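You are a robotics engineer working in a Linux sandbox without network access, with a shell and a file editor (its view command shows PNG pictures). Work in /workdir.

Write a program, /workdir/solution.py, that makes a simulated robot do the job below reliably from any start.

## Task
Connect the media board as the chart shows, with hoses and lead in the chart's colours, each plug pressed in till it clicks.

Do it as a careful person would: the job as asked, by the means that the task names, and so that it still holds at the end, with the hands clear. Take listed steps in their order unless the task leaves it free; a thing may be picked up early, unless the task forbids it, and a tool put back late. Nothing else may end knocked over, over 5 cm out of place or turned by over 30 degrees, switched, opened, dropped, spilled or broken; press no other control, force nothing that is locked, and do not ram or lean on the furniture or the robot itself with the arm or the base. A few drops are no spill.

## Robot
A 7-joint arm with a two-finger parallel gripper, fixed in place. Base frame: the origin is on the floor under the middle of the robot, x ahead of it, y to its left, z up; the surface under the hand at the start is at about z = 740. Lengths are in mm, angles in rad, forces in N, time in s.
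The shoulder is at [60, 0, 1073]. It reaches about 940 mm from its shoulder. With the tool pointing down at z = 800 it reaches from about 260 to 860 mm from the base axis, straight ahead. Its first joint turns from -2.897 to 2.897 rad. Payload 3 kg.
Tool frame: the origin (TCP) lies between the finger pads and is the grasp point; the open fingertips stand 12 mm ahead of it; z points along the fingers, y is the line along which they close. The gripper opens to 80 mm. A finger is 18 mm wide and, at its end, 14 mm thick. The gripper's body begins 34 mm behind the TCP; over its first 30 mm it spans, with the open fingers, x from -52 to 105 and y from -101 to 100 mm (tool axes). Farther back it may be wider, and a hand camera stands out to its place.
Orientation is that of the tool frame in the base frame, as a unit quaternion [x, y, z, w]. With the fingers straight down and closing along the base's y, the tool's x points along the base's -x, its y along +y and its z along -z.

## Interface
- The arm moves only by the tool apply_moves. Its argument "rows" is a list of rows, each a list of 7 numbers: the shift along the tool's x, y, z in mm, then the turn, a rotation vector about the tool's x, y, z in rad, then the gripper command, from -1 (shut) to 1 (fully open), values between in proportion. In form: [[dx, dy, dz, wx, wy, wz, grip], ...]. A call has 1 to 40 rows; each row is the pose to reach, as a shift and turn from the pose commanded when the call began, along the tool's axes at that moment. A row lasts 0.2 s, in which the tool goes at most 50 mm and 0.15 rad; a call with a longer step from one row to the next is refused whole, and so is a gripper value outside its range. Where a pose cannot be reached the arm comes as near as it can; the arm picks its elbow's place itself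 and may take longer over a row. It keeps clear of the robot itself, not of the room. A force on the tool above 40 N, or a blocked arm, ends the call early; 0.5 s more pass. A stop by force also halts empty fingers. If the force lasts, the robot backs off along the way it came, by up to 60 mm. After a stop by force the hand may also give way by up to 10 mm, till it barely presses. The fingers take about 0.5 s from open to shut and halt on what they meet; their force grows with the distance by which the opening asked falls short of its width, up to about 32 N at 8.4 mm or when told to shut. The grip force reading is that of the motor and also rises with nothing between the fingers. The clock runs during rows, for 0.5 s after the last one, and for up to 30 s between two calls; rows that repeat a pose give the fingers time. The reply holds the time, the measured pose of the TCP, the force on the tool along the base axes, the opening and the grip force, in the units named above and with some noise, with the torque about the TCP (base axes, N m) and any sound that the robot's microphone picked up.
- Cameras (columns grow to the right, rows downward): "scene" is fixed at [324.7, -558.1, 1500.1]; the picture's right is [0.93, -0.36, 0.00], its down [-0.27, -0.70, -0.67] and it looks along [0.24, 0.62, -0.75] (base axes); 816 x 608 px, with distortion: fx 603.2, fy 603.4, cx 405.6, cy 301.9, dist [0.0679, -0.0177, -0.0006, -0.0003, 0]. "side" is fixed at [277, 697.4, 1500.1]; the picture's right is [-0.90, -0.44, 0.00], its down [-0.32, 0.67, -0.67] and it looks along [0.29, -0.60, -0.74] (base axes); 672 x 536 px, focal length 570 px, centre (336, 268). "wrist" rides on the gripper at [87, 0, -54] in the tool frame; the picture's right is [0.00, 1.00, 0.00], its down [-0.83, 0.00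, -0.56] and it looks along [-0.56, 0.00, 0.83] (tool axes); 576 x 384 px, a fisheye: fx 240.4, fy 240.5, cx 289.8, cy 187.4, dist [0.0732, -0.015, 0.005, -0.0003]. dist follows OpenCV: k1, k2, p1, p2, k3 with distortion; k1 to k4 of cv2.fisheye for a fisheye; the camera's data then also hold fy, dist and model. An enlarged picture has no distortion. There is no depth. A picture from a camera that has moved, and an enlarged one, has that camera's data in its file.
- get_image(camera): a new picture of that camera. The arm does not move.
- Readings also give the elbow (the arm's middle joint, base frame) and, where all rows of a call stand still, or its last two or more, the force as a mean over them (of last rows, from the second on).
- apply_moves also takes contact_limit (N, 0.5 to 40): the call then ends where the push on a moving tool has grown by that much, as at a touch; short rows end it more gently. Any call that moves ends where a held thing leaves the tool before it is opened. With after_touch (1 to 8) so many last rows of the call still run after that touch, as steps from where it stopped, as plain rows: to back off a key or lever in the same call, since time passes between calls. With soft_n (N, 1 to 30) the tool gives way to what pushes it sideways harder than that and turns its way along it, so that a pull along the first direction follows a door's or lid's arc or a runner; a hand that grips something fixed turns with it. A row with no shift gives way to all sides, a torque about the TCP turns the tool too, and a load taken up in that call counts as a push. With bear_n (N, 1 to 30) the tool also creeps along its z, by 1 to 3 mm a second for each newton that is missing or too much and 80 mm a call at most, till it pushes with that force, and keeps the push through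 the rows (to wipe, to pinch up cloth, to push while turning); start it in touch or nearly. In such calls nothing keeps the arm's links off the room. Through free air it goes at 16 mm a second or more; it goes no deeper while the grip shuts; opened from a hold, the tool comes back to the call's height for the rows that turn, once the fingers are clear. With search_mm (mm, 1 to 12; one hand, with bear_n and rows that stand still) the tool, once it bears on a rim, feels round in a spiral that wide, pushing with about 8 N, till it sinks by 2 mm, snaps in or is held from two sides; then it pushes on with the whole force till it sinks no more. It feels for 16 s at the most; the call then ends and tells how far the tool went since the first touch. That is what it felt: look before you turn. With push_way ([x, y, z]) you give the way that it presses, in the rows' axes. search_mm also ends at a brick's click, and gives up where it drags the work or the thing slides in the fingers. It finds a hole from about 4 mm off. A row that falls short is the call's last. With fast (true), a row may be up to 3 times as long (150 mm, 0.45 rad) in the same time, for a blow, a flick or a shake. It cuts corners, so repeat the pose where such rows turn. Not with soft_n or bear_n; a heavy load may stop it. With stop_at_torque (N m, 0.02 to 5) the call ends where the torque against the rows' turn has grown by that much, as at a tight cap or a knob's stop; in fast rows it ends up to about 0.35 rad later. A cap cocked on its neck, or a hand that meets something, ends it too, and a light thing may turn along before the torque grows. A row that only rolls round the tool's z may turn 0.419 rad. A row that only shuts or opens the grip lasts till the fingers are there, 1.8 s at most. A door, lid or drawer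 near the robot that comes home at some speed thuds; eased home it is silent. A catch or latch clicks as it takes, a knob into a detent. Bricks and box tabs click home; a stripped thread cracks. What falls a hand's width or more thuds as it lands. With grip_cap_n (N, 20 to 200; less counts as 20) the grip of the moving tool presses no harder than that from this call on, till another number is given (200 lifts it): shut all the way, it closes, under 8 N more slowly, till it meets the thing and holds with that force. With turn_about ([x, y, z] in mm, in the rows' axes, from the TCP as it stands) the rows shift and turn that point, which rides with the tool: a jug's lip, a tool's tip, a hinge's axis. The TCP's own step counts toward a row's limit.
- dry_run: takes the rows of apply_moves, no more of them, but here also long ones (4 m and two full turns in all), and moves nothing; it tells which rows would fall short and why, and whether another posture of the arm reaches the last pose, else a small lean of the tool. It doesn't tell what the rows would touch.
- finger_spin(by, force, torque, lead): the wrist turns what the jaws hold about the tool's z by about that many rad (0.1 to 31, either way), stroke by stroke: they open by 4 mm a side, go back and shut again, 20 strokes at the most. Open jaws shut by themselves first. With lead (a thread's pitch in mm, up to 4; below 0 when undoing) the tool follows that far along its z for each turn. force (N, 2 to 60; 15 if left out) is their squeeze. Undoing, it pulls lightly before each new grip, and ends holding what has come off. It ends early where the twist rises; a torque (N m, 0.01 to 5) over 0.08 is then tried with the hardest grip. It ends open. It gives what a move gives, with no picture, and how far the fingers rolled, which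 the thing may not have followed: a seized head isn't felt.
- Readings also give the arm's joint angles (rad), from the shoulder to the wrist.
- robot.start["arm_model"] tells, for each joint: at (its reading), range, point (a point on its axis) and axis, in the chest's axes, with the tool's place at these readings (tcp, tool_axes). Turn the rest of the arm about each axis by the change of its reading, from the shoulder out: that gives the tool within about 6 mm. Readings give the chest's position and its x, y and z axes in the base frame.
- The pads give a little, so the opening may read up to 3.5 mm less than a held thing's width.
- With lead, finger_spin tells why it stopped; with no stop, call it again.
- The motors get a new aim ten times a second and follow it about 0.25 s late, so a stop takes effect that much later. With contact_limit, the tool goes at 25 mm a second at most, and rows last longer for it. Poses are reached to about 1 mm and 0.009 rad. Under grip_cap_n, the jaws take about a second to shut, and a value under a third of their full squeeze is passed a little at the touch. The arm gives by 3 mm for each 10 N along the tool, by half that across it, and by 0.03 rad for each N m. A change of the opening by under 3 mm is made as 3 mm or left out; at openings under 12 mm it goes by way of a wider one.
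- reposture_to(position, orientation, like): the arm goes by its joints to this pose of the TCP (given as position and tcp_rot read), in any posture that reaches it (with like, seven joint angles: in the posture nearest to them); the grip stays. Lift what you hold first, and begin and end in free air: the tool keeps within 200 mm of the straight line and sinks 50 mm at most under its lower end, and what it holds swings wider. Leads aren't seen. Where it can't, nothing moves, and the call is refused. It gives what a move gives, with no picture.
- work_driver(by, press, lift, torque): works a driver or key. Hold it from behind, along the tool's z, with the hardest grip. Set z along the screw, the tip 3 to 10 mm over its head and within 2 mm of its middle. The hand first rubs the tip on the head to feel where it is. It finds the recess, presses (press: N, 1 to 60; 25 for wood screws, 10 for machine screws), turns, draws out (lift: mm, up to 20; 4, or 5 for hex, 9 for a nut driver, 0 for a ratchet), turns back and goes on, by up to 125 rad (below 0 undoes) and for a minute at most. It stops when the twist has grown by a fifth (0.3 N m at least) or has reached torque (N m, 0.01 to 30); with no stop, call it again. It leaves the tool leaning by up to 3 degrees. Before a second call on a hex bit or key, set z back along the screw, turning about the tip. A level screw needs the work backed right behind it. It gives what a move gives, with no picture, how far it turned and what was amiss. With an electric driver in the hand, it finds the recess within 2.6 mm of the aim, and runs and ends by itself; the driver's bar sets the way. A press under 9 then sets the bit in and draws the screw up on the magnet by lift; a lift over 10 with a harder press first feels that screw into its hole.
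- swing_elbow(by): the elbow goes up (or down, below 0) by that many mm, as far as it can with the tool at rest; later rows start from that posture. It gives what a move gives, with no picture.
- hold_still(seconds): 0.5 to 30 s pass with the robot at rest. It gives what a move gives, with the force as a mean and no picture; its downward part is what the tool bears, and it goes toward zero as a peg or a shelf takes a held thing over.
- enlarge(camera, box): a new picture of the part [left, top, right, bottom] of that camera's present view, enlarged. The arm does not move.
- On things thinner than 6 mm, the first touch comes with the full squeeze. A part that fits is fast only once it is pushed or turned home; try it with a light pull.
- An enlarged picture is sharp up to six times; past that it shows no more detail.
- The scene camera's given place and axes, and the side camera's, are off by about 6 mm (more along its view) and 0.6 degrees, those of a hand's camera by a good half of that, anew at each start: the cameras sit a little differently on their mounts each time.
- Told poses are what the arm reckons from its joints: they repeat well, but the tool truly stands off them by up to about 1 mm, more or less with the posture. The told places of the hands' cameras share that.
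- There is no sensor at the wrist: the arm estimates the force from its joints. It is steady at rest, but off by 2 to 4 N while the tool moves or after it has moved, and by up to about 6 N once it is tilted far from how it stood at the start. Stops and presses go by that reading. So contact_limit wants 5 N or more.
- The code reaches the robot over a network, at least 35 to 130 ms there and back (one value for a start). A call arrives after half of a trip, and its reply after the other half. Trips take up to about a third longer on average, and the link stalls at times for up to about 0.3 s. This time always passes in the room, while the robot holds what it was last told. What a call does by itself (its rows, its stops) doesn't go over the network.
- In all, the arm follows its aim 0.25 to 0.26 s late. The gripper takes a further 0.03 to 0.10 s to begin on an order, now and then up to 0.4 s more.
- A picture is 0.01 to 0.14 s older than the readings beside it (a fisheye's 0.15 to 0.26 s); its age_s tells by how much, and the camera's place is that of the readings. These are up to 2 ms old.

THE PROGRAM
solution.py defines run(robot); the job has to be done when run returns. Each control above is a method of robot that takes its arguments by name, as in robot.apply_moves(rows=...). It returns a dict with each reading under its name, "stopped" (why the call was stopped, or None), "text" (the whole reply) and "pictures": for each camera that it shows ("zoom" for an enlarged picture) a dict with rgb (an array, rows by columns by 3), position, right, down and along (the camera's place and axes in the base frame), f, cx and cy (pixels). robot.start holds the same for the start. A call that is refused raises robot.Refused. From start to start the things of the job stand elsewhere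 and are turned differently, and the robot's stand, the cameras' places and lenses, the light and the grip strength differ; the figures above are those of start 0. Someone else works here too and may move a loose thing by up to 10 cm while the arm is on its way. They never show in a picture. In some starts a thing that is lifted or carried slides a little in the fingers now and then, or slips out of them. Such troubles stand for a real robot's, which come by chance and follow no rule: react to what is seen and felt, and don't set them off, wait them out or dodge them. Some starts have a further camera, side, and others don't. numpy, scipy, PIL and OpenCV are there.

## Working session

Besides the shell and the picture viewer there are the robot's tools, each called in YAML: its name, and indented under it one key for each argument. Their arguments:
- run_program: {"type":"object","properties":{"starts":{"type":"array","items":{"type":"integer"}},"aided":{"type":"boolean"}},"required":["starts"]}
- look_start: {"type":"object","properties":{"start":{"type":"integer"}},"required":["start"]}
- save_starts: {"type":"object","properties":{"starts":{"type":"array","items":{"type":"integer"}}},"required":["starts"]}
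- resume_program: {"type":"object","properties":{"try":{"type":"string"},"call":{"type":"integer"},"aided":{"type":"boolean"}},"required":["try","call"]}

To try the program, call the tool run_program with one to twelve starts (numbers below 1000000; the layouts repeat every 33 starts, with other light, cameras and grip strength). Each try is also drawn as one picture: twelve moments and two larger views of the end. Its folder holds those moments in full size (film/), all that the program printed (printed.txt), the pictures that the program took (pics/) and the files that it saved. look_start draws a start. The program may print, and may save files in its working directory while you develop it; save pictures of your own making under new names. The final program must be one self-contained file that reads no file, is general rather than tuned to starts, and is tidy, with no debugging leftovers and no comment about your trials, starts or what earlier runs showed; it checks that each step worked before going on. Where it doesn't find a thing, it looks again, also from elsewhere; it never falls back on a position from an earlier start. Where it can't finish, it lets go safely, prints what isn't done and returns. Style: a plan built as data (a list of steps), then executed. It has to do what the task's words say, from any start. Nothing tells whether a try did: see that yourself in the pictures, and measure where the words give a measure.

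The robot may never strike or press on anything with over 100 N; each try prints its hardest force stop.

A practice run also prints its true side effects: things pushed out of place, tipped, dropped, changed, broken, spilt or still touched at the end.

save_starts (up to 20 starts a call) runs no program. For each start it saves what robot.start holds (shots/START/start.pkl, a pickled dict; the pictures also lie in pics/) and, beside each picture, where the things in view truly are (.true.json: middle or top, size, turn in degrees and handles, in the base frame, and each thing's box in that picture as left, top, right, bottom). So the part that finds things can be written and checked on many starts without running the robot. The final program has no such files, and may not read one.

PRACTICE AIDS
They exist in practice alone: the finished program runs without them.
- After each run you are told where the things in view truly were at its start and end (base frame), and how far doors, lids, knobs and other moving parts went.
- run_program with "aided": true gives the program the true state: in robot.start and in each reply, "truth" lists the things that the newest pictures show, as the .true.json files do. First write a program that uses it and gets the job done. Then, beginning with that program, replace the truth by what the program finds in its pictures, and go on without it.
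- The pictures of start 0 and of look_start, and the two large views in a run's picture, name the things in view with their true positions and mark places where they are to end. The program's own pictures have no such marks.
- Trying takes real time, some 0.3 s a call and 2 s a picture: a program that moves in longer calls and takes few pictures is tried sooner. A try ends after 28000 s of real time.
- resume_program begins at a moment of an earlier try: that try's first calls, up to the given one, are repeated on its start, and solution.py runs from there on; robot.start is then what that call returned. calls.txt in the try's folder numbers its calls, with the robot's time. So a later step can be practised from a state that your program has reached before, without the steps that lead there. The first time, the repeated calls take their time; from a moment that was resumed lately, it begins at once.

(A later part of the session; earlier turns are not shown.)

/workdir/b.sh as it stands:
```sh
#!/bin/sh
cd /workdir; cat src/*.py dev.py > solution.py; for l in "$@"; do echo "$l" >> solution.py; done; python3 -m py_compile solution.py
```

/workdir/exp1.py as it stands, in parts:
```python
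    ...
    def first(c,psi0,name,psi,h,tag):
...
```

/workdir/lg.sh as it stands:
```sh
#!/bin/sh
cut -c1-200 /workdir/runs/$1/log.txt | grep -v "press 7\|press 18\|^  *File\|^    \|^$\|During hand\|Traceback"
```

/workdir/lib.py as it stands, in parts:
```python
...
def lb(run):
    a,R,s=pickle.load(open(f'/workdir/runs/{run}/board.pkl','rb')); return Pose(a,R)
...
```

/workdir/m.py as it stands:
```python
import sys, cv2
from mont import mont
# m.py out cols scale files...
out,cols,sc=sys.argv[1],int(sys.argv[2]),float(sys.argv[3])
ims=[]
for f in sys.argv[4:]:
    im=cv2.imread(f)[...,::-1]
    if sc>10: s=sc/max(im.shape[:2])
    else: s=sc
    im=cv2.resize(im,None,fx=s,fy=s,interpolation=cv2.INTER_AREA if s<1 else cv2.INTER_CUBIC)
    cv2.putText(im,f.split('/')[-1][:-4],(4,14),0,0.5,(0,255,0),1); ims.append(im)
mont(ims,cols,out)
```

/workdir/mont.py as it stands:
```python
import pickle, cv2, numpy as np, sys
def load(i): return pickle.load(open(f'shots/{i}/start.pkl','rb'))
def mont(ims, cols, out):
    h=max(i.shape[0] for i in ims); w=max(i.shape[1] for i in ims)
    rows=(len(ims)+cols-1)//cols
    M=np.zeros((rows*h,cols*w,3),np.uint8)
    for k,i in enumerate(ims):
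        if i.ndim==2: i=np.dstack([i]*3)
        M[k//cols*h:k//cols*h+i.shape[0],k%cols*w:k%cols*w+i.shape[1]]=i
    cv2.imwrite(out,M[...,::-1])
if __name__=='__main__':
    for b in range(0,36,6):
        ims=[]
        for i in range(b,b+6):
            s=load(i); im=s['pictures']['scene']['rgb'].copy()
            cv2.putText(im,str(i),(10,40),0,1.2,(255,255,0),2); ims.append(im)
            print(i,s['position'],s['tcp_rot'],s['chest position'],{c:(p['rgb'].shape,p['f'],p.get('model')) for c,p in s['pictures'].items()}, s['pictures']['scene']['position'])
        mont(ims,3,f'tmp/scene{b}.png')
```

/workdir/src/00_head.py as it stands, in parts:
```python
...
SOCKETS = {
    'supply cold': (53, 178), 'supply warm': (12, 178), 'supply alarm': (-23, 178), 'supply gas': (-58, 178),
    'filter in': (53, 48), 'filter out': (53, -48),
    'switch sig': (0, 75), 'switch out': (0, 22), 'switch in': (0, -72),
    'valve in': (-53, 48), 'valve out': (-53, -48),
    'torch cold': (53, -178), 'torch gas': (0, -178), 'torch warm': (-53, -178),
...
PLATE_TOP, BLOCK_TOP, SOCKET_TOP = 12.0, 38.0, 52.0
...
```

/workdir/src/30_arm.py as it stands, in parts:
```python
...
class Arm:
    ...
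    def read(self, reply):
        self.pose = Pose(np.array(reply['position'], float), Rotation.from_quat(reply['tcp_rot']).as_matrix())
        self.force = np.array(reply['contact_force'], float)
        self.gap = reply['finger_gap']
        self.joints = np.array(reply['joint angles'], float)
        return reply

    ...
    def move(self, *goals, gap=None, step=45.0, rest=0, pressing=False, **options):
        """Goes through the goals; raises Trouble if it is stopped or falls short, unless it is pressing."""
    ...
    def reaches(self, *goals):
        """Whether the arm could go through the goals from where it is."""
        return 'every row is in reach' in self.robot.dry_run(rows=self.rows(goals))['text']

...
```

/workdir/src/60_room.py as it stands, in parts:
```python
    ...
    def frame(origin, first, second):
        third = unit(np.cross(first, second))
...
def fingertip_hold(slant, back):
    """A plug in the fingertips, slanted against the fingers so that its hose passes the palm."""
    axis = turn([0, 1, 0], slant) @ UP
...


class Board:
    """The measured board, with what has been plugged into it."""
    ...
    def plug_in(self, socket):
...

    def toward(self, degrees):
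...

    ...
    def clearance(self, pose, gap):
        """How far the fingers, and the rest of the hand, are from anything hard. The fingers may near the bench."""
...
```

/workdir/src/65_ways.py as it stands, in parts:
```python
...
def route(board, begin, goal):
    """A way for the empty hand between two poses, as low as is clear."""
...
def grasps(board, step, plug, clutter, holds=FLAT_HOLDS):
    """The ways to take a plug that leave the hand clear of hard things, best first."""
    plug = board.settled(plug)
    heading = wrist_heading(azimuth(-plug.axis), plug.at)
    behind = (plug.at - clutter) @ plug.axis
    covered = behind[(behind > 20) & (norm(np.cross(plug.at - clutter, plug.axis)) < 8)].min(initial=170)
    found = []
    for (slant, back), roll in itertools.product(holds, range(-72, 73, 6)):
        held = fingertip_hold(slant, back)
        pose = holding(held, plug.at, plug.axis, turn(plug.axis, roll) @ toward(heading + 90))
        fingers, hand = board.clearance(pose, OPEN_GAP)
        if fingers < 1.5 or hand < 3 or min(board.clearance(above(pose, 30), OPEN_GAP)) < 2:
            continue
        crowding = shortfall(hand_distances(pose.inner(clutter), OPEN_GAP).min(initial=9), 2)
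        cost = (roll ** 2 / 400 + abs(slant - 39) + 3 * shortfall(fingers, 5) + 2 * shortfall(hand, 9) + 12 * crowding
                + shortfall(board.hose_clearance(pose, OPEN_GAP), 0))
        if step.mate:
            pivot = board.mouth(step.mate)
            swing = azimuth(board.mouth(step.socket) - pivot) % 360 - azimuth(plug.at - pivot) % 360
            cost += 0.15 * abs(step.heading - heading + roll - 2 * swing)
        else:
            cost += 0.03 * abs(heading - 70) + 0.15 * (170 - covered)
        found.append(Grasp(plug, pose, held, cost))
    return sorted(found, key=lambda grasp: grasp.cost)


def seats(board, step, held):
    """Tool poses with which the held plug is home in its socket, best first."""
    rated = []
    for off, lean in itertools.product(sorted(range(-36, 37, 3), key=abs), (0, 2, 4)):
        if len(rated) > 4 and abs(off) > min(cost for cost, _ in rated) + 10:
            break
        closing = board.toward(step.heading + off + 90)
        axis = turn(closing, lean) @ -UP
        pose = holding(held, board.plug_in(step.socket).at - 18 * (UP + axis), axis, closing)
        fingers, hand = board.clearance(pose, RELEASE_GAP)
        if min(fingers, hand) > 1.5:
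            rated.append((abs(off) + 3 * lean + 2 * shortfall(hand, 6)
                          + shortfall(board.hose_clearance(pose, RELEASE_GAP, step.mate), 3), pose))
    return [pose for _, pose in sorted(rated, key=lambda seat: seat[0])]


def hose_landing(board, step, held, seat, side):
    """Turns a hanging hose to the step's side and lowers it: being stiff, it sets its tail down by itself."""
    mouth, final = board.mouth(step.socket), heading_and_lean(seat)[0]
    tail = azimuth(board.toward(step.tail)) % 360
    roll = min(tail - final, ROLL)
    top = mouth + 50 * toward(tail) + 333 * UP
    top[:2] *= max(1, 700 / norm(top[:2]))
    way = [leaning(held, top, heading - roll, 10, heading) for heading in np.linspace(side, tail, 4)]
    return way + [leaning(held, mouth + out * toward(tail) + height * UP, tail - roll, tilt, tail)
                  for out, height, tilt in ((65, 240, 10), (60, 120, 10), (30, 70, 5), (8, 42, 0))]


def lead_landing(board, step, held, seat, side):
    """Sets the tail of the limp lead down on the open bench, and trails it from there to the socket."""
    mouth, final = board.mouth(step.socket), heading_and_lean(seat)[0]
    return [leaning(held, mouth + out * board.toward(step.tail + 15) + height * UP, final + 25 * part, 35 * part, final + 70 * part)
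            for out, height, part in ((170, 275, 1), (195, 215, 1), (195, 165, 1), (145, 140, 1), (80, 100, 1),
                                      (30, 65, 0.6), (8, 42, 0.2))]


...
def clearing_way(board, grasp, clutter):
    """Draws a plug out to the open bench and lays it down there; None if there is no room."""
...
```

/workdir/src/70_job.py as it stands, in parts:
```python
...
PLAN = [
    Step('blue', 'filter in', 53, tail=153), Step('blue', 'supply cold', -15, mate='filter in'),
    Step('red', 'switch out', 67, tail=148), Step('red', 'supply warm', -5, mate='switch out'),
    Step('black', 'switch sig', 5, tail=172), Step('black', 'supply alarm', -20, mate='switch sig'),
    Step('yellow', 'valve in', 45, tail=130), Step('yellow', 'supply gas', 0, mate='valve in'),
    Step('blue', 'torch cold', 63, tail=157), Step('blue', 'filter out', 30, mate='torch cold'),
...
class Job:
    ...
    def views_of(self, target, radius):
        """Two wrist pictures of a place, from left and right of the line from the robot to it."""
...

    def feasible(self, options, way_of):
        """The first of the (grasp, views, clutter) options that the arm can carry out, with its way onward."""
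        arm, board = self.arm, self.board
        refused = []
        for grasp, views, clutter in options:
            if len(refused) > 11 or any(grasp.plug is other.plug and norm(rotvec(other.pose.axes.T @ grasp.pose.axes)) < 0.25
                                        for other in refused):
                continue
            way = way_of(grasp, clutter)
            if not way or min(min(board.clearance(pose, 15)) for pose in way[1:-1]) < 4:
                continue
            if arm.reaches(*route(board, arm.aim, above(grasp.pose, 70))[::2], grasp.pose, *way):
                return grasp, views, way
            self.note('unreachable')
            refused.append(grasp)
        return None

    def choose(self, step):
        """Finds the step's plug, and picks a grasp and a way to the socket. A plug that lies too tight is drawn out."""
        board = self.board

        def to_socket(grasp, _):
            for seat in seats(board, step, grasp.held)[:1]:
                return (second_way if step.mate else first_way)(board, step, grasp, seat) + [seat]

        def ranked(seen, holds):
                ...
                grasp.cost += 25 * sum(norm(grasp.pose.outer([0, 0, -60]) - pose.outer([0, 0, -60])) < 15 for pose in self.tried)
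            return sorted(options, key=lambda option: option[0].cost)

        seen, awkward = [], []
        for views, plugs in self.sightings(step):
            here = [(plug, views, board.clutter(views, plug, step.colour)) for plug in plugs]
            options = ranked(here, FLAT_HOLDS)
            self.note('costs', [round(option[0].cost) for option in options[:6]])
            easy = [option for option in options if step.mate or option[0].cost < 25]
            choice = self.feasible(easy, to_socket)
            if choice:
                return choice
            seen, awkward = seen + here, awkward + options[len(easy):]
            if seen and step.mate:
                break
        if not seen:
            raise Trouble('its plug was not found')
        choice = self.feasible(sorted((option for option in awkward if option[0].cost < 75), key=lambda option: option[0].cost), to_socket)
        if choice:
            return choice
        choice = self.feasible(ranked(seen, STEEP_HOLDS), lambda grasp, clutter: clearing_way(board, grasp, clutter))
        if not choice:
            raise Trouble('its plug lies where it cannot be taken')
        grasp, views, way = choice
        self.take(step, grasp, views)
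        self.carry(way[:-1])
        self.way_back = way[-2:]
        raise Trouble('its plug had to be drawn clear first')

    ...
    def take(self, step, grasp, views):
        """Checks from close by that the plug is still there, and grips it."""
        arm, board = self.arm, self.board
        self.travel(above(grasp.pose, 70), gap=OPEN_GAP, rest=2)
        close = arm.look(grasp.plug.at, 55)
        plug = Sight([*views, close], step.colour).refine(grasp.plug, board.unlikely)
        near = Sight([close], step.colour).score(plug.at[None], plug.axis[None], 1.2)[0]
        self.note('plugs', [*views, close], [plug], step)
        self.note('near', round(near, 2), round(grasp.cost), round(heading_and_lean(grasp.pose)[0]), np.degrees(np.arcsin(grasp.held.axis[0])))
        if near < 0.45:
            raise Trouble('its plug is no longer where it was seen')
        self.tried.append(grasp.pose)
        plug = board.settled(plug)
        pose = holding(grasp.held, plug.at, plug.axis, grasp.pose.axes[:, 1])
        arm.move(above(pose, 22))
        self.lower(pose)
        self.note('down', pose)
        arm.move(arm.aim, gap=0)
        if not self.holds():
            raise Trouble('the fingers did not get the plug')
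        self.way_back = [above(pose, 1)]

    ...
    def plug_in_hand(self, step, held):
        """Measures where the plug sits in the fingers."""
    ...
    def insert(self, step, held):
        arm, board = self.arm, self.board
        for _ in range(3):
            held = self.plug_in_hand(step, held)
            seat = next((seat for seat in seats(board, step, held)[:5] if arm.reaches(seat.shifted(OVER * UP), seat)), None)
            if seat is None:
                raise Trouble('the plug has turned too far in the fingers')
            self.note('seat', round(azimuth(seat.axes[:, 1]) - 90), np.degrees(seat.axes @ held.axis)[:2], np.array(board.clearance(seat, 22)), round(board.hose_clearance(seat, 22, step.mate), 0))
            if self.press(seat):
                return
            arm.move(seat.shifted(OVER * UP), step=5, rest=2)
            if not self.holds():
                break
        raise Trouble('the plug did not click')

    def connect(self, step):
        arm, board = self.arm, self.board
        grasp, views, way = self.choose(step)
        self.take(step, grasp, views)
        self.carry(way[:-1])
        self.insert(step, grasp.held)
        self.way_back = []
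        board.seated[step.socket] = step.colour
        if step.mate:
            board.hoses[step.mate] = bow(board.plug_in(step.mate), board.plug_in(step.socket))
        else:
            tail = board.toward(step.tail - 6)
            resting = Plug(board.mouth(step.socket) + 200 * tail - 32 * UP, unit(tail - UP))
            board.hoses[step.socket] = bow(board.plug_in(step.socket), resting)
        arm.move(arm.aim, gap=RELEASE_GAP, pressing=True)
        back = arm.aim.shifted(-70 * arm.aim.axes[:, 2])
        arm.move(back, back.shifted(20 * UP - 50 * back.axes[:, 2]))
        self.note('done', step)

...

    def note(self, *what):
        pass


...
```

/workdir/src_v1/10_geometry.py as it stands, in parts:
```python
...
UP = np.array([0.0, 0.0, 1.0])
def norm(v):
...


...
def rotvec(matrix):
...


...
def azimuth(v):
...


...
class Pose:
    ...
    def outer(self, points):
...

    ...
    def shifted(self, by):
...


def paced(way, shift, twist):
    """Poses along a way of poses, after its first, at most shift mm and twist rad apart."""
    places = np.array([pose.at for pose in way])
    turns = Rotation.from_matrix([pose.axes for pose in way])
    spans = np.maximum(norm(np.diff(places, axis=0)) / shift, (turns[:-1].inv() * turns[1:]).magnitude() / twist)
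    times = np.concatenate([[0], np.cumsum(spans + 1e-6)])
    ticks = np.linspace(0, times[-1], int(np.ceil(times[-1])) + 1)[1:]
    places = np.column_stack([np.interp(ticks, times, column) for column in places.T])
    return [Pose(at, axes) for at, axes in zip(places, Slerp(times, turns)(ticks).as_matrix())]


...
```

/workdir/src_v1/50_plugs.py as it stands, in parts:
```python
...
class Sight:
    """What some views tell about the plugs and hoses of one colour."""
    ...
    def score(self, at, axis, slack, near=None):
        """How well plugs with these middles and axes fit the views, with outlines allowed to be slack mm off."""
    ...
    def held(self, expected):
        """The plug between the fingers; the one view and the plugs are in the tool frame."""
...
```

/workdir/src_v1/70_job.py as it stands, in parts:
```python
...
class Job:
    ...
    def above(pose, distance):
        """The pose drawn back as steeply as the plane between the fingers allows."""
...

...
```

View /workdir/tmp/a.png

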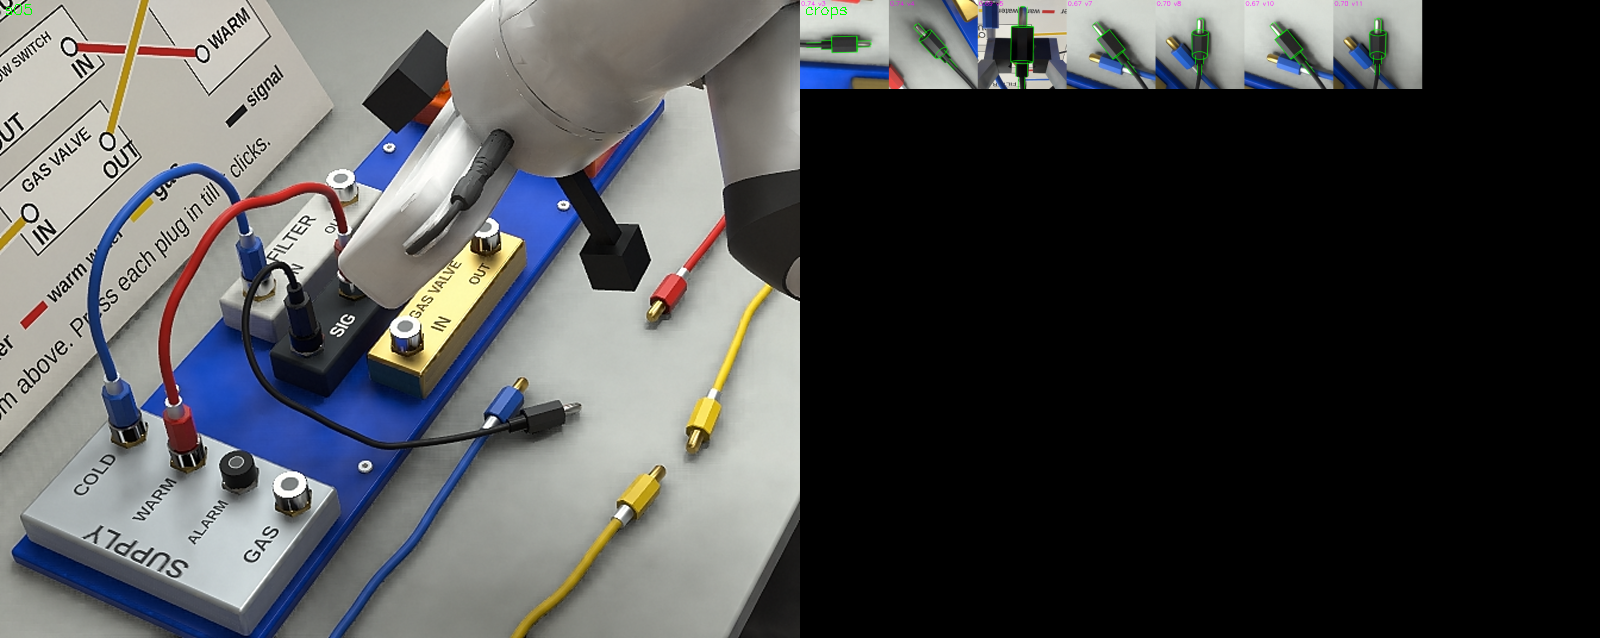

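```bash
cd /workdir && python3 - <<'E'
s=open('src/65_ways.py').read()
s=s.replace("board.toward(step.tail + 15)","board.toward(step.tail)").replace("((170, 275, 1), (195, 215, 1), (195, 165, 1), (145, 140, 1), (80, 100, 1),","((170, 275, 1), (245, 215, 1), (245, 160, 1), (160, 130, 1), (80, 100, 1),")
open('src/65_ways.py','w').write(s)
s=open('src/70_job.py').read()
s=s.replace("tail=172","tail=166").replace("option[0].cost < 25","option[0].cost < 40").replace("np.degrees(np.arcsin(grasp.held.axis[0]))","round(np.degrees(np.arccos(grasp.held.axis[2])))")
open('src/70_job.py','w').write(s)
E
python3 t12.py black | grep "sig\|alarm\|^\["; ./b.sh MAXTR=2 "RESUME=('021_start0',4,121)"
```

```text
[-2.86 -1.73 -2.86  0.1  -2.86 -0.58 -3.65] [2.86 1.73 2.86 3.04 2.86 3.12 2.08]
(695, 40) switch sig   | BAD m0.0 q3 0.8 q5 1.4 cl 22 hose 0 [j6=-0.6 at 70/71] | ok  m0.0 q3 0.7 q5 1.2 cl 22 hose 0 [j6=-0.6 at 89/90] | BAD m0.0 q3 0.7 q5 2.4 cl 22 hose 0 [j7=2.1 at 71/73] seat h 5 [ 7. 22.]
(695, 40) supply alarm | ok  m0.4 q3 0.9 q5 1.0 cl 22 hose 24 g 2 slant 40 cost 16 ghose 0 seat h -19 [ 7. 22.]
(695, 240) switch sig   | BAD m0.0 q3 0.4 q5 1.8 cl 22 hose 0 [j7=2.1 at 65/66] | ok  m0.2 q3 0.8 q5 1.7 cl 22 hose 0 | ok  m0.0 q3 0.8 q5 1.9 cl 22 hose 0 [j7=2.1 at 66/67] seat h 5 [ 7. 22.]
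(695, 240) supply alarm | ok  m0.7 q3 0.8 q5 0.8 cl 22 hose 24 g 2 slant 40 cost 16 ghose 0 seat h -19 [ 7. 22.]
(795, 40) switch sig   | ok  m0.3 q3 0.3 q5 1.2 cl 22 hose 0 | ok  m0.2 q3 0.4 q5 1.2 cl 22 hose 0 | ok  m0.2 q3 0.4 q5 1.6 cl 22 hose 0 seat h 5 [ 7. 22.]
(795, 40) supply alarm | ok  m0.7 q3 0.7 q5 0.7 cl 22 hose 24 g 2 slant 40 cost 16 ghose 0 seat h -19 [ 7. 22.]
(795, 190) switch sig   | ok  m0.4 q3 0.5 q5 1.2 cl 22 hose 0 | ok  m0.4 q3 0.5 q5 1.4 cl 22 hose 0 | ok  m0.5 q3 0.4 q5 1.5 cl 22 hose 0 seat h 5 [ 7. 22.]
(795, 190) supply alarm | ok  m0.6 q3 0.7 q5 0.6 cl 22 hose 24 g 2 slant 40 cost 16 ghose 0 seat h -19 [ 7. 22.]
```

resume_program:
  try: "021_start0"
  call: 121

```text
start 0: the program ran to its end; ended at 541 s after 255 calls; force stops 0; side effects: none; picture: runs/023_start0/film.png
truly, at the start (base frame, mm): blue hose middle [487.0, -148.0, 744.0]; blue hose plug middle [492.0, 1.0, 747.0], turned 177.0 degrees; blue hose plug middle [482.0, -298.0, 747.0], turned 176.0 degrees; blue hose middle [633.0, 284.0, 744.0]; blue hose plug middle [637.0, 433.0, 747.0], turned 177.0 degrees; blue hose plug middle [629.0, 134.0, 747.0], turned 177.0 degrees; red hose middle [484.0, 300.0, 744.0]; red hose plug middle [497.0, 449.0, 747.0], turned 177.0 degrees; red hose plug middle [472.0, 151.0, 747.0], turned 176.0 degrees; red hose middle [576.0, -144.0, 744.0]; red hose plug middle [581.0, 6.0, 747.0], turned -180.0 degrees; red hose plug middle [571.0, -293.0, 747.0], turned 179.0 degrees; yellow hose middle [547.0, 308.0, 744.0]; yellow hose plug middle [567.0, 456.0, 747.0], turned 173.0 degrees; yellow hose plug middle [527.0, 160.0, 747.0], turned 172.0 degrees; yellow hose middle [534.0, -55.0, 744.0]
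truly, at the end (base frame, mm): blue hose middle [797.0, 207.0, 879.0]; blue hose plug middle [798.0, 138.0, 803.0], turned 53.0 degrees; blue hose plug middle [797.0, 268.0, 803.0], turned -147.0 degrees; blue hose middle [800.0, -18.0, 879.0]; blue hose plug middle [798.0, -88.0, 803.0], turned 63.0 degrees; blue hose plug middle [798.0, 43.0, 803.0], turned -102.0 degrees; red hose middle [753.0, 193.0, 875.0]; red hose plug middle [745.0, 112.0, 803.0], turned 67.0 degrees; red hose plug middle [757.0, 268.0, 803.0], turned -141.0 degrees; red hose middle [712.0, -26.0, 878.0]; red hose plug middle [692.0, -87.0, 803.0], turned 128.0 degrees; red hose plug middle [746.0, 18.0, 803.0], turned -143.0 degrees; yellow hose middle [691.0, 205.0, 880.0]; yellow hose plug middle [692.0, 139.0, 803.0], turned 45.0 degrees; yellow hose plug middle [686.0, 268.0, 803.0], turned -137.0 degrees; yellow hose middle [719.0, -22.0, 877.0]
```

```bash
cd /workdir && ./lg.sh 023_start0; python3 m.py tmp/a.png 3 620 runs/023_start0/[st][01]*.png
```

```text
174.5 board [745.   90.9 740. ] [ 1.8 -0.8  5.2]
179.2  plugs black [0, 1] 
179.2 costs []
183.9  plugs black [2, 3] 0.73 [-107.6  -78.4    6.3] 99 2 | 0.54 [-123.5  -69.4   24.7] 24 -48 | 0.46 [-119.8  -81.7   20.3] -31 -38
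183.9 costs []
188.9 unwind [ 0.1 -0.  -0.8  2.3 -0.   0.8 -0.2]
191.1 unwound [-0.1 -0.  -0.5  2.3 -0.   0.8 -0.2]
191.1  plugs black [4, 5] 0.68 [ -72.  -372.1    6.7] -83 0 | 0.48 [ -79.3 -350.9    6.5] 94 -13 | 0.47 [ -83.2 -357.5   19. ] -1 -45 | 0.40 [ -87.8 -207.1    6.1] 97 5
191.1 costs [5, 7, 8, 11, 11, 11]
196.6  plugs black [4, 5, 6] 0.72 [ -72.2 -372.     7.1] -82 -1
196.6 near 0.7 5 96 43
200.2  down err [-0.1  0.4 -0.2] [-1.5 -1.8 -2.1] [] [ 0.1  0.9 -0.5  1.8 -1.   0.5 -0.9]
215.6  held v7 fit 0.67 tip along 0.2 n 0.6 y -0.1 pitch 1.8 gap 13.9 [ 0.6  0.8 -0.4  2.  -0.1 -0.4  0.4]
215.6 seat 5 [-0.  0.] [ 7.1 21. ] 6.0
226.0 DONE switch sig wall 55 call 152
230.4  plugs black [8, 9] 0.75 [-168.7  189.6   14.8] 164 -19
230.4 costs [17, 20, 21, 22, 22, 23]
234.0  plugs black [8, 9, 10] 0.79 [-168.7  189.7   14.7] 165 -18
234.0 near 0.76 17 -26 40
237.6  down err [ 0.2 -0.2  0.3] [ 0.7  0.9 -1.7] [] [ 0.5  0.9 -0.1  1.4  0.2  1.4  0.8]
242.4  held v11 fit 0.73 tip along -0.4 n 0.3 y 0.5 pitch 1.2 gap 13.9 [ 1.   0.8 -0.7  1.9 -0.5  0.2  1.5]
242.4 seat -20 [-0. -0.] [ 6.8 22. ] 29.0
250.9 DONE supply alarm wall 87 call 174
255.9  plugs yellow [12, 13] 0.70 [-178.3  364.2    7.1] 88 -1 | 0.37 [-185.6  365.2   20.7] -29 -46
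255.9 costs [30, 33, 33, 36, 36, 37]
261.4  plugs yellow [12, 13, 14] 0.74 [-178.3  364.2    7. ] 88 -1
261.4 near 0.72 30 -92 43
265.4  down err [0.9 0.1 0.4] [ 1.2  0.4 -2.5] [] [0.6 0.8 0.1 1.8 1.6 0.6 0.8]
283.4  held v15 fit 0.64 tip along -0.7 n 0.6 y 1.1 pitch 1.3 gap 13.9 [ 0.4  0.6 -0.2  2.   1.8  0.5 -2.2]
283.4 seat 45 [-0.  0.] [ 5.9 22. ] 32.0
289.9  press 22 [ -0.1   0.5 -13.4] [-5.4  1.4 18.6] 13.9 ['heard: snap']
293.7 DONE valve in wall 132 call 199
298.1  plugs yellow [16, 17] 0.68 [-162.1  221.5   20. ] 123 -48
298.1 costs [16, 16, 16, 17, 17, 17]
301.7  plugs yellow [16, 17, 18] 0.71 [-161.7  221.8   19.6] 123 -48
301.7 near 0.7 16 -34 40
305.3  down err [-0.2  0.7 -0. ] [-1.1  0.5 -0.9] [] [0.5 0.6 0.1 2.1 0.7 0.1 0.4]
309.5  held v19 fit 0.66 tip along -1.2 n 0.7 y 0.7 pitch -2.7 gap 13.9 [ 1.   0.8 -0.6  2.1  0.2 -0.2  0.5]
309.5 seat 0 [ 0. -0.] [ 5.6 22. ] 35.0
315.8  press 22 [  0.6   0.3 -13.3] [-0.7 -1.9 15.6] 13.9 ['heard: snap']
319.4 DONE supply gas wall 163 call 222
322.3 unwind [ 1.7  0.1 -2.   2.4  0.2  0.8  0. ]
326.4 unwound [-0.1 -0.1 -0.2  2.4 -0.   0.8  0.2]
328.4  plugs blue [20, 21] 
328.4 costs []
333.1  plugs blue [22, 23] 0.66 [-116.2   45.3    7.5] -92 0 | 0.47 [-123.7   38.3   17.8] -48 -43 | 0.35 [-23.5 -79.2  21.1] 147 -18
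333.1 costs []
337.9  plugs blue [24, 25] 0.65 [-109.5  339.8   11.7] 83 -7
337.9 costs [6, 6, 6, 7, 7, 7]
343.4  plugs blue [24, 25, 26] 0.66 [-107.3  341.1    7.6] 88 -2
343.4 near 0.67 6 -96 40
347.0  down err [-0.2  0.   0.1] [ 1.   2.  -2.4] [] [0.1 1.  0.6 1.6 1.  0.4 1. ]
366.0  held v27 fit 0.67 tip along -0.1 n 0.4 y 0.7 pitch 0.3 gap 13.9 [-0.8  1.1  0.8  1.5  0.   0.7 -1.5]
366.0 seat 63 [-0. -0.] [6.7 9.1] 173.0
372.3  press 22 [ -0.3  -0.4 -13.3] [-9.2  3.9 15.4] 13.9 ['heard: snap']
376.5 DONE torch cold wall 218 call 256
379.6 unwind [-0.9 -0.   0.7  2.3  0.   0.8 -0.2]
381.6 unwound [-0.5 -0.   0.3  2.3  0.   0.8 -0.2]
383.7  plugs blue [28, 29] 0.71 [-125.5  -79.3   19.6] 155 -46 | 0.41 [-28.7 -75.3  37.2] 142 6 | 0.35 [-85.2 -77.3  24.9] 20 -28 | 0.35 [-93.  -60.6  41.4] 55 3
383.7 costs [25, 26, 26, 26, 27, 27]
386.9  plugs blue [28, 29, 30] 0.74 [-125.8  -79.    19.6] 155 -47
386.9 near 0.69 25 -7 40
390.5  down err [0.7 0.3 0.2] [ 1.4  0.  -0.7] [] [-0.4  0.6  0.4  2.2  0.1  0.4 -0.1]
394.9  held v31 fit 0.66 tip along -0.2 n -0.4 y 0.7 pitch -0.4 gap 13.9 [-0.5  0.9  0.6  1.9  0.  -0.1 -0.8]
394.9 seat 30 [-0. -0.] [ 6.6 12.9] 4.0
401.2  press 22 [ 0.3  0.4 -9.3] [-6.8  3.5 21.5] 13.9 []
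402.4  press 25 [  0.4   0.2 -13.2] [-4.9  1.8 19.8] 13.9 ['heard: snap']
406.4 DONE filter out wall 250 call 281
409.3 unwind [-1.  -0.1  0.7  2.4  0.1  0.8  0.1]
411.4 unwound [-0.3 -0.   0.   2.4 -0.   0.8  0.2]
413.5  plugs red [32, 33] 0.68 [-176.1 -381.8    9.9] -91 -2
413.5 costs [15, 20, 39, 45, 48, 70]
418.6  plugs red [32, 33, 34] 0.69 [-174.4 -382.7    7.3] -91 0
418.6 near 0.67 15 91 46
422.3  down err [ 0.4 -0.5  1.3] [ 0.1 -2.4  0.5] [] [-0.2  0.7 -0.2  2.  -1.2  0.7 -0.8]
437.6  held v35 fit 0.65 tip along -0.6 n 1.6 y 0.0 pitch 2.3 gap 13.9 [ 0.   0.6 -0.   1.9  1.7  0.5 -2.2]
437.6 seat 40 [0. 0.] [6.6 6.8] 7.0
444.0  press 22 [  0.6  -0.1 -13.5] [-4.7  1.1 15.7] 13.9 ['heard: snap']
447.5 DONE switch in wall 286 call 306
452.7  plugs yellow [36, 37] 0.64 [-193.6 -293.6    8. ] -81 -6 | 0.34 [-199.8 -289.9   23.5] 17 -63
452.7 costs [5, 7, 8, 11, 11, 11]
458.0  plugs yellow [36, 37, 38] 0.67 [-193.7 -293.5    8.2] -82 -3
458.0 near 0.66 5 99 43
461.7  down err [-0.1  0.   0.9] [ 0.1 -1.6 -0.5] [] [ 0.2  0.7 -0.5  2.2 -1.4  0.5 -0.5]
477.1  held v39 fit 0.67 tip along -0.7 n 0.9 y 0.3 pitch 0.7 gap 13.9 [ 0.2  0.8 -0.6  1.7  1.4  1.1 -2.2]
477.1 seat 58 [ 0. -0.] [ 6.3 15.9] 32.0
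485.6 DONE torch gas wall 322 call 329
488.3 unwind [ 1.2 -0.  -1.2  2.3 -0.   0.8 -0.1]
491.1 unwound [ 0.5 -0.  -0.5  2.3 -0.   0.8 -0.2]
493.2  plugs red [40, 41] 0.72 [-144.6   70.3   20.2] 143 -45 | 0.40 [-137.5   77.5    6.3] 178 2
493.2 costs [21, 22, 23, 24, 24, 24]
496.6  plugs red [40, 41, 42] 0.75 [-144.1   70.5   19.6] 143 -45
496.6 near 0.72 21 -41 40
500.3  down err [-0.4  0.3  1. ] [1.  0.2 0.1] [] [ 0.6  0.6 -0.3  2.1  0.3  0.6  0.8]
505.6  held v43 fit 0.73 tip along 1.5 n 0.0 y 1.0 pitch -3.3 gap 13.9 [-0.2  0.5  0.   2.   1.4  0.5 -2.1]
505.6 seat 40 [ 0. -0.] [ 7.3 22. ] 31.0
514.2 DONE torch warm wall 350 call 352
519.0  plugs yellow [44, 45] 0.74 [-153.4  -47.6   20.4] 141 -49 | 0.52 [-67.5 -33.   45.8] 123 0 | 0.43 [-75.4 -40.2  28.4] -82 3 | 0.41 [-87.4  10.3  66.2] -115 0
519.0 costs [15, 15, 15, 15, 16, 16]
522.3  plugs yellow [44, 45, 46] 0.75 [-153.4  -47.5   20.6] 142 -49
522.3 near 0.69 15 -15 40
526.1  down err [-1.   0.  -0.3] [1.1 0.3 0.3] [] [-0.2  0.5  0.3  2.3  0.7  0.2 -0.4]
530.3  held v47 fit 0.68 tip along 0.1 n 0.9 y 1.2 pitch -1.8 gap 13.9 [-0.6  0.8  0.8  2.2  0.6 -0.5 -1.1]
530.3 seat 15 [0. 0.] [ 6.9 20.8] 18.0
536.6  press 22 [  0.7   0.3 -13.8] [ 0.5  3.1 16.4] 13.9 ['heard: snap']
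540.5 DONE valve out wall 379 call 375
```

View /workdir/tmp/a.png

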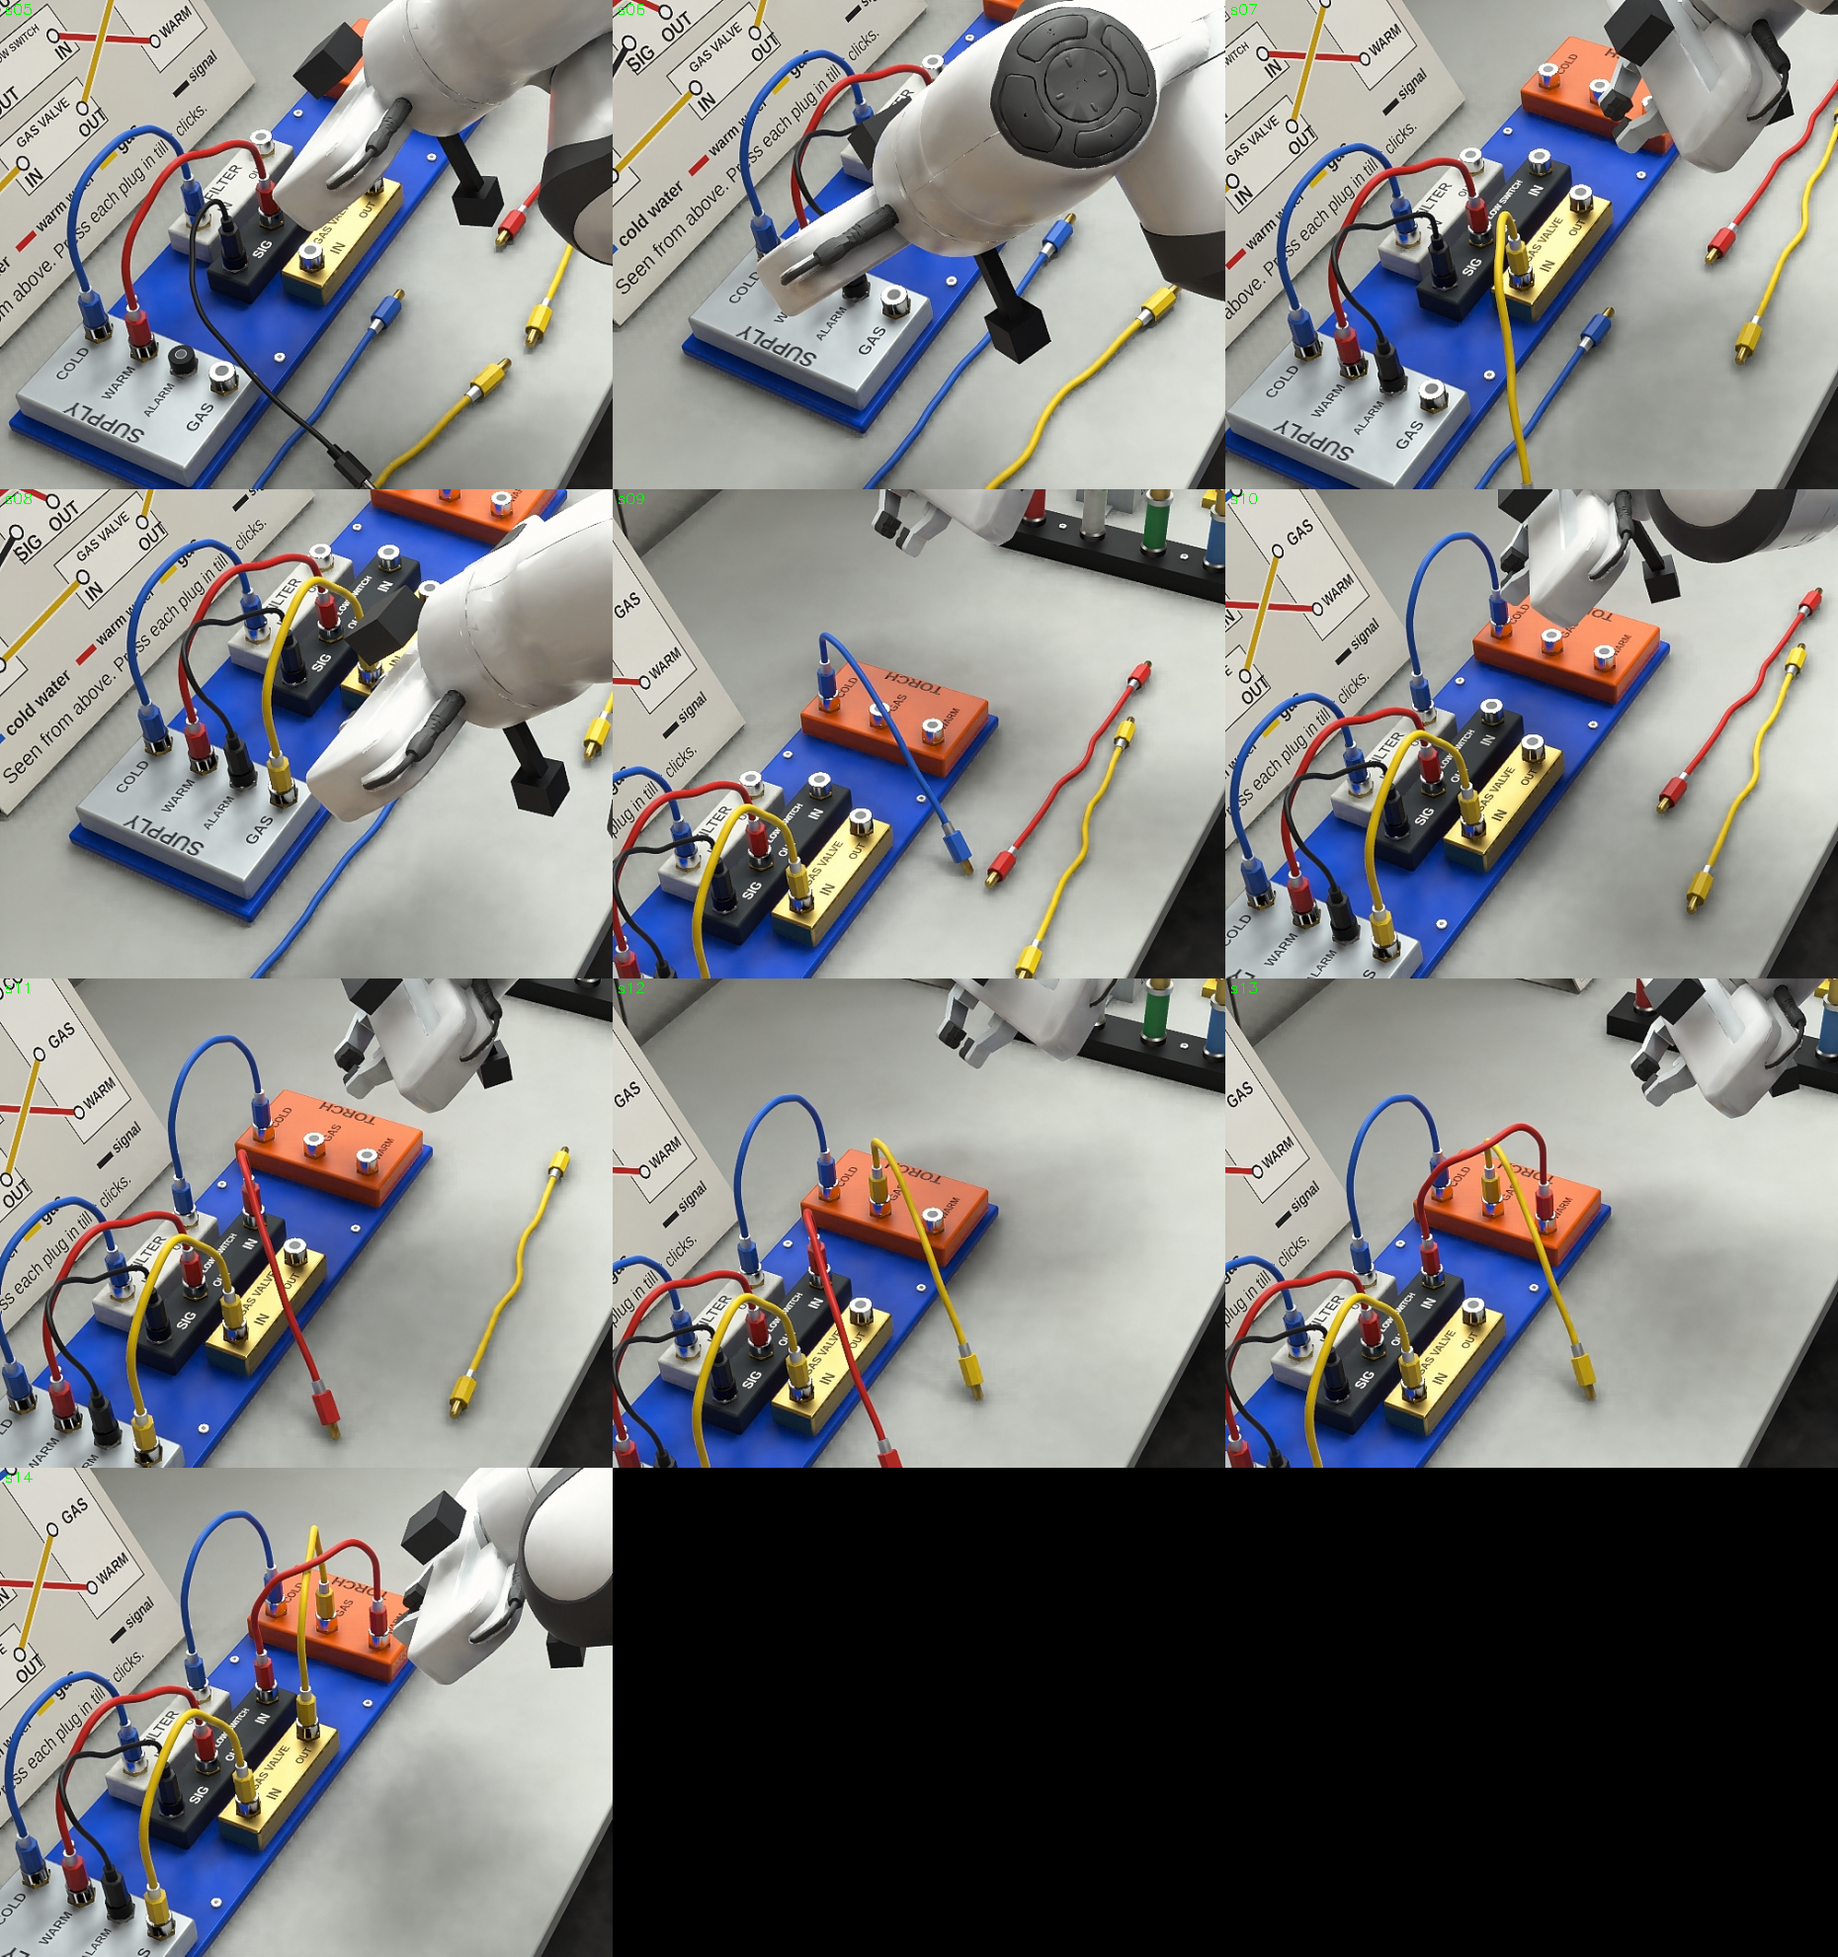

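```bash
cd /workdir && cp -r src src_v2 && python3 - <<'E'
s=open('src/70_job.py').read()
old=s[s.index("    def feasible("):s.index("    def choose(")]
new='''    def feasible(self, options, ways_of):
        """The first of the (grasp, views, clutter) options that the arm can carry out, with its way onward."""
        arm, board = self.arm, self.board
        refused = []
        for grasp, views, clutter in options:
            if len(refused) > 11 or any(grasp.plug is other.plug and angle_between(other.pose, grasp.pose) < 14 for other in refused):
                continue
            refused.append(grasp)
            approach = [*route(board, arm.aim, above(grasp.pose, 70))[::2], grasp.pose]
            if not arm.reaches(*approach):
                self.note('unreachable')
                continue
            for way in ways_of(grasp, clutter):
                if min(min(board.clearance(pose, 15)) for pose in way[1:-1]) > 4:
                    if arm.reaches(*approach, *way):
                        return grasp, views, way
                    self.note('unreachable')
        return None

'''
s=s.replace(old,new)
s=s.replace('''            for seat in seats(board, step, grasp.held)[:1]:
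                return (second_way if step.mate else first_way)(board, step, grasp, seat) + [seat]
''','''            for seat in seats(board, step, grasp.held, step.heading):
                yield (second_way if step.mate else first_way)(board, step, grasp, seat) + [seat]
''')
s=s.replace("lambda grasp, clutter: clearing_way(board, grasp, clutter))","lambda grasp, clutter: [clearing_way(board, grasp, clutter)])")
s=s.replace("""        for _ in range(3):
            held = self.plug_in_hand(step, held)
            seat = next((seat for seat in seats(board, step, held)[:5] if""","""        heading = azimuth(arm.aim.axes[:, 1] @ board.frame.axes) - 90
        for _ in range(3):
            held = self.plug_in_hand(step, held)
            seat = next((seat for seat in seats(board, step, held, heading) if""")
s=s.replace("""        arm.move(back, back.shifted(20 * UP - 50 * back.axes[:, 2]))
""","""        arm.move(back, back.shifted(20 * UP - 50 * back.axes[:, 2]))
""")
s=s.replace('''    def note(self''','''    def inspect(self):
        """Looks whether each plug that has clicked is still home."""
        board = self.board
        for side in (-1, 1):
            views = self.views_of(board.frame.outer([0, side * 110, SOCKET_TOP]), 125)
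            for socket, colour in list(board.seated.items()):
                if SOCKETS[socket][1] * side > 0:
                    plug = board.plug_in(socket)
                    rises = np.arange(-3, 14, 0.5)
                    fits = Sight(views, colour).score(plug.at + rises[:, None] * UP, np.tile(plug.axis, (len(rises), 1)), 0.8)
                    self.note('check', socket, round(fits.max(), 2), rises[fits.argmax()])

    def note(self''')
s+="    job.inspect()\n"
open('src/70_job.py','w').write(s)
s=open('src/65_ways.py').read()
s=s.replace('''def seats(board, step, held):
    """Tool poses with which the held plug is home in its socket, best first."""''','''def seats(board, step, held, heading):
    """A few tool poses, about this heading, with which the held plug is home in its socket; best first."""''')
s=s.replace('''    for off, lean in itertools.product(sorted(range(-36, 37, 3), key=abs), (0, 2, 4)):
        if len(rated) > 4 and abs(off) > min(cost for cost, _ in rated) + 10:
            break
        closing = board.toward(step.heading + off + 90)''','''    for off, lean in itertools.product(range(-36, 37, 3), (0, 2, 4)):
        closing = board.toward(heading + off + 90)''')
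s=s.replace('''    return [pose for _, pose in sorted(rated, key=lambda seat: seat[0])]
''','''    found = []
    for _, pose in sorted(rated, key=lambda seat: seat[0]):
        if all(angle_between(pose, other) > 11 for other in found):
            found.append(pose)
    return found
''')
open('src/65_ways.py','w').write(s)
s=open('src/10_geometry.py').read()
s=s.replace('''def paced(''','''def angle_between(one, other):
    return float(np.degrees(norm(rotvec(one.axes.T @ other.axes))))


def paced(''')
open('src/10_geometry.py','w').write(s)
E
cat > sm.py <<'E'
import sys,glob,re
for d in sorted(sum((glob.glob('/workdir/runs/%s*'%a) for a in sys.argv[1:]),[])):
    try: L=open(d+'/log.txt').read().split('\n')
    except Exception: print(d,'no log'); continue
    done=[l for l in L if 'DONE' in l]; print('==',d.split('/')[-1],L[0][:40],'done',len(done),done[-1] if done else '')
    n=0; ck=[]; un=0
    for l in L:
        if 'DONE' in l: n+=1
        m=re.search(r'held v\d+ fit (\S+) tip along (\S+) n (\S+) y (\S+) pitch (\S+)',l); k=re.search(r'near (\S+) (\S+)',l)
        if ' check ' in l: ck.append('/'.join(l.split()[-2:])); continue
        if 'unreachable' in l: un+=1; continue
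        if un: print('  [%d] unreachable x%d'%(n,un)); un=0
        if ('TROUBLE' in l or '!!' in l or 'Error' in l or 'press 28' in l or 'NOTE' in l or (m and (float(m[1])<.58 or abs(float(m[2]))>2 or abs(float(m[3]))>2.5 or abs(float(m[5]))>5)) or (k and (float(k[1])<.55 or float(k[2])>45))): print('  [%d]'%n,l[:150])
    print('  check',*ck)
E
./b.sh MAXTR=5; python3 - <<'E'
from lib import *
B=Board(lb('021_start0')); t=time.time(); print(len(seats(B,PLAN[3],fingertip_hold(40,8),0)),time.time()-t)
E
```

```text
7 0.10247969627380371
```

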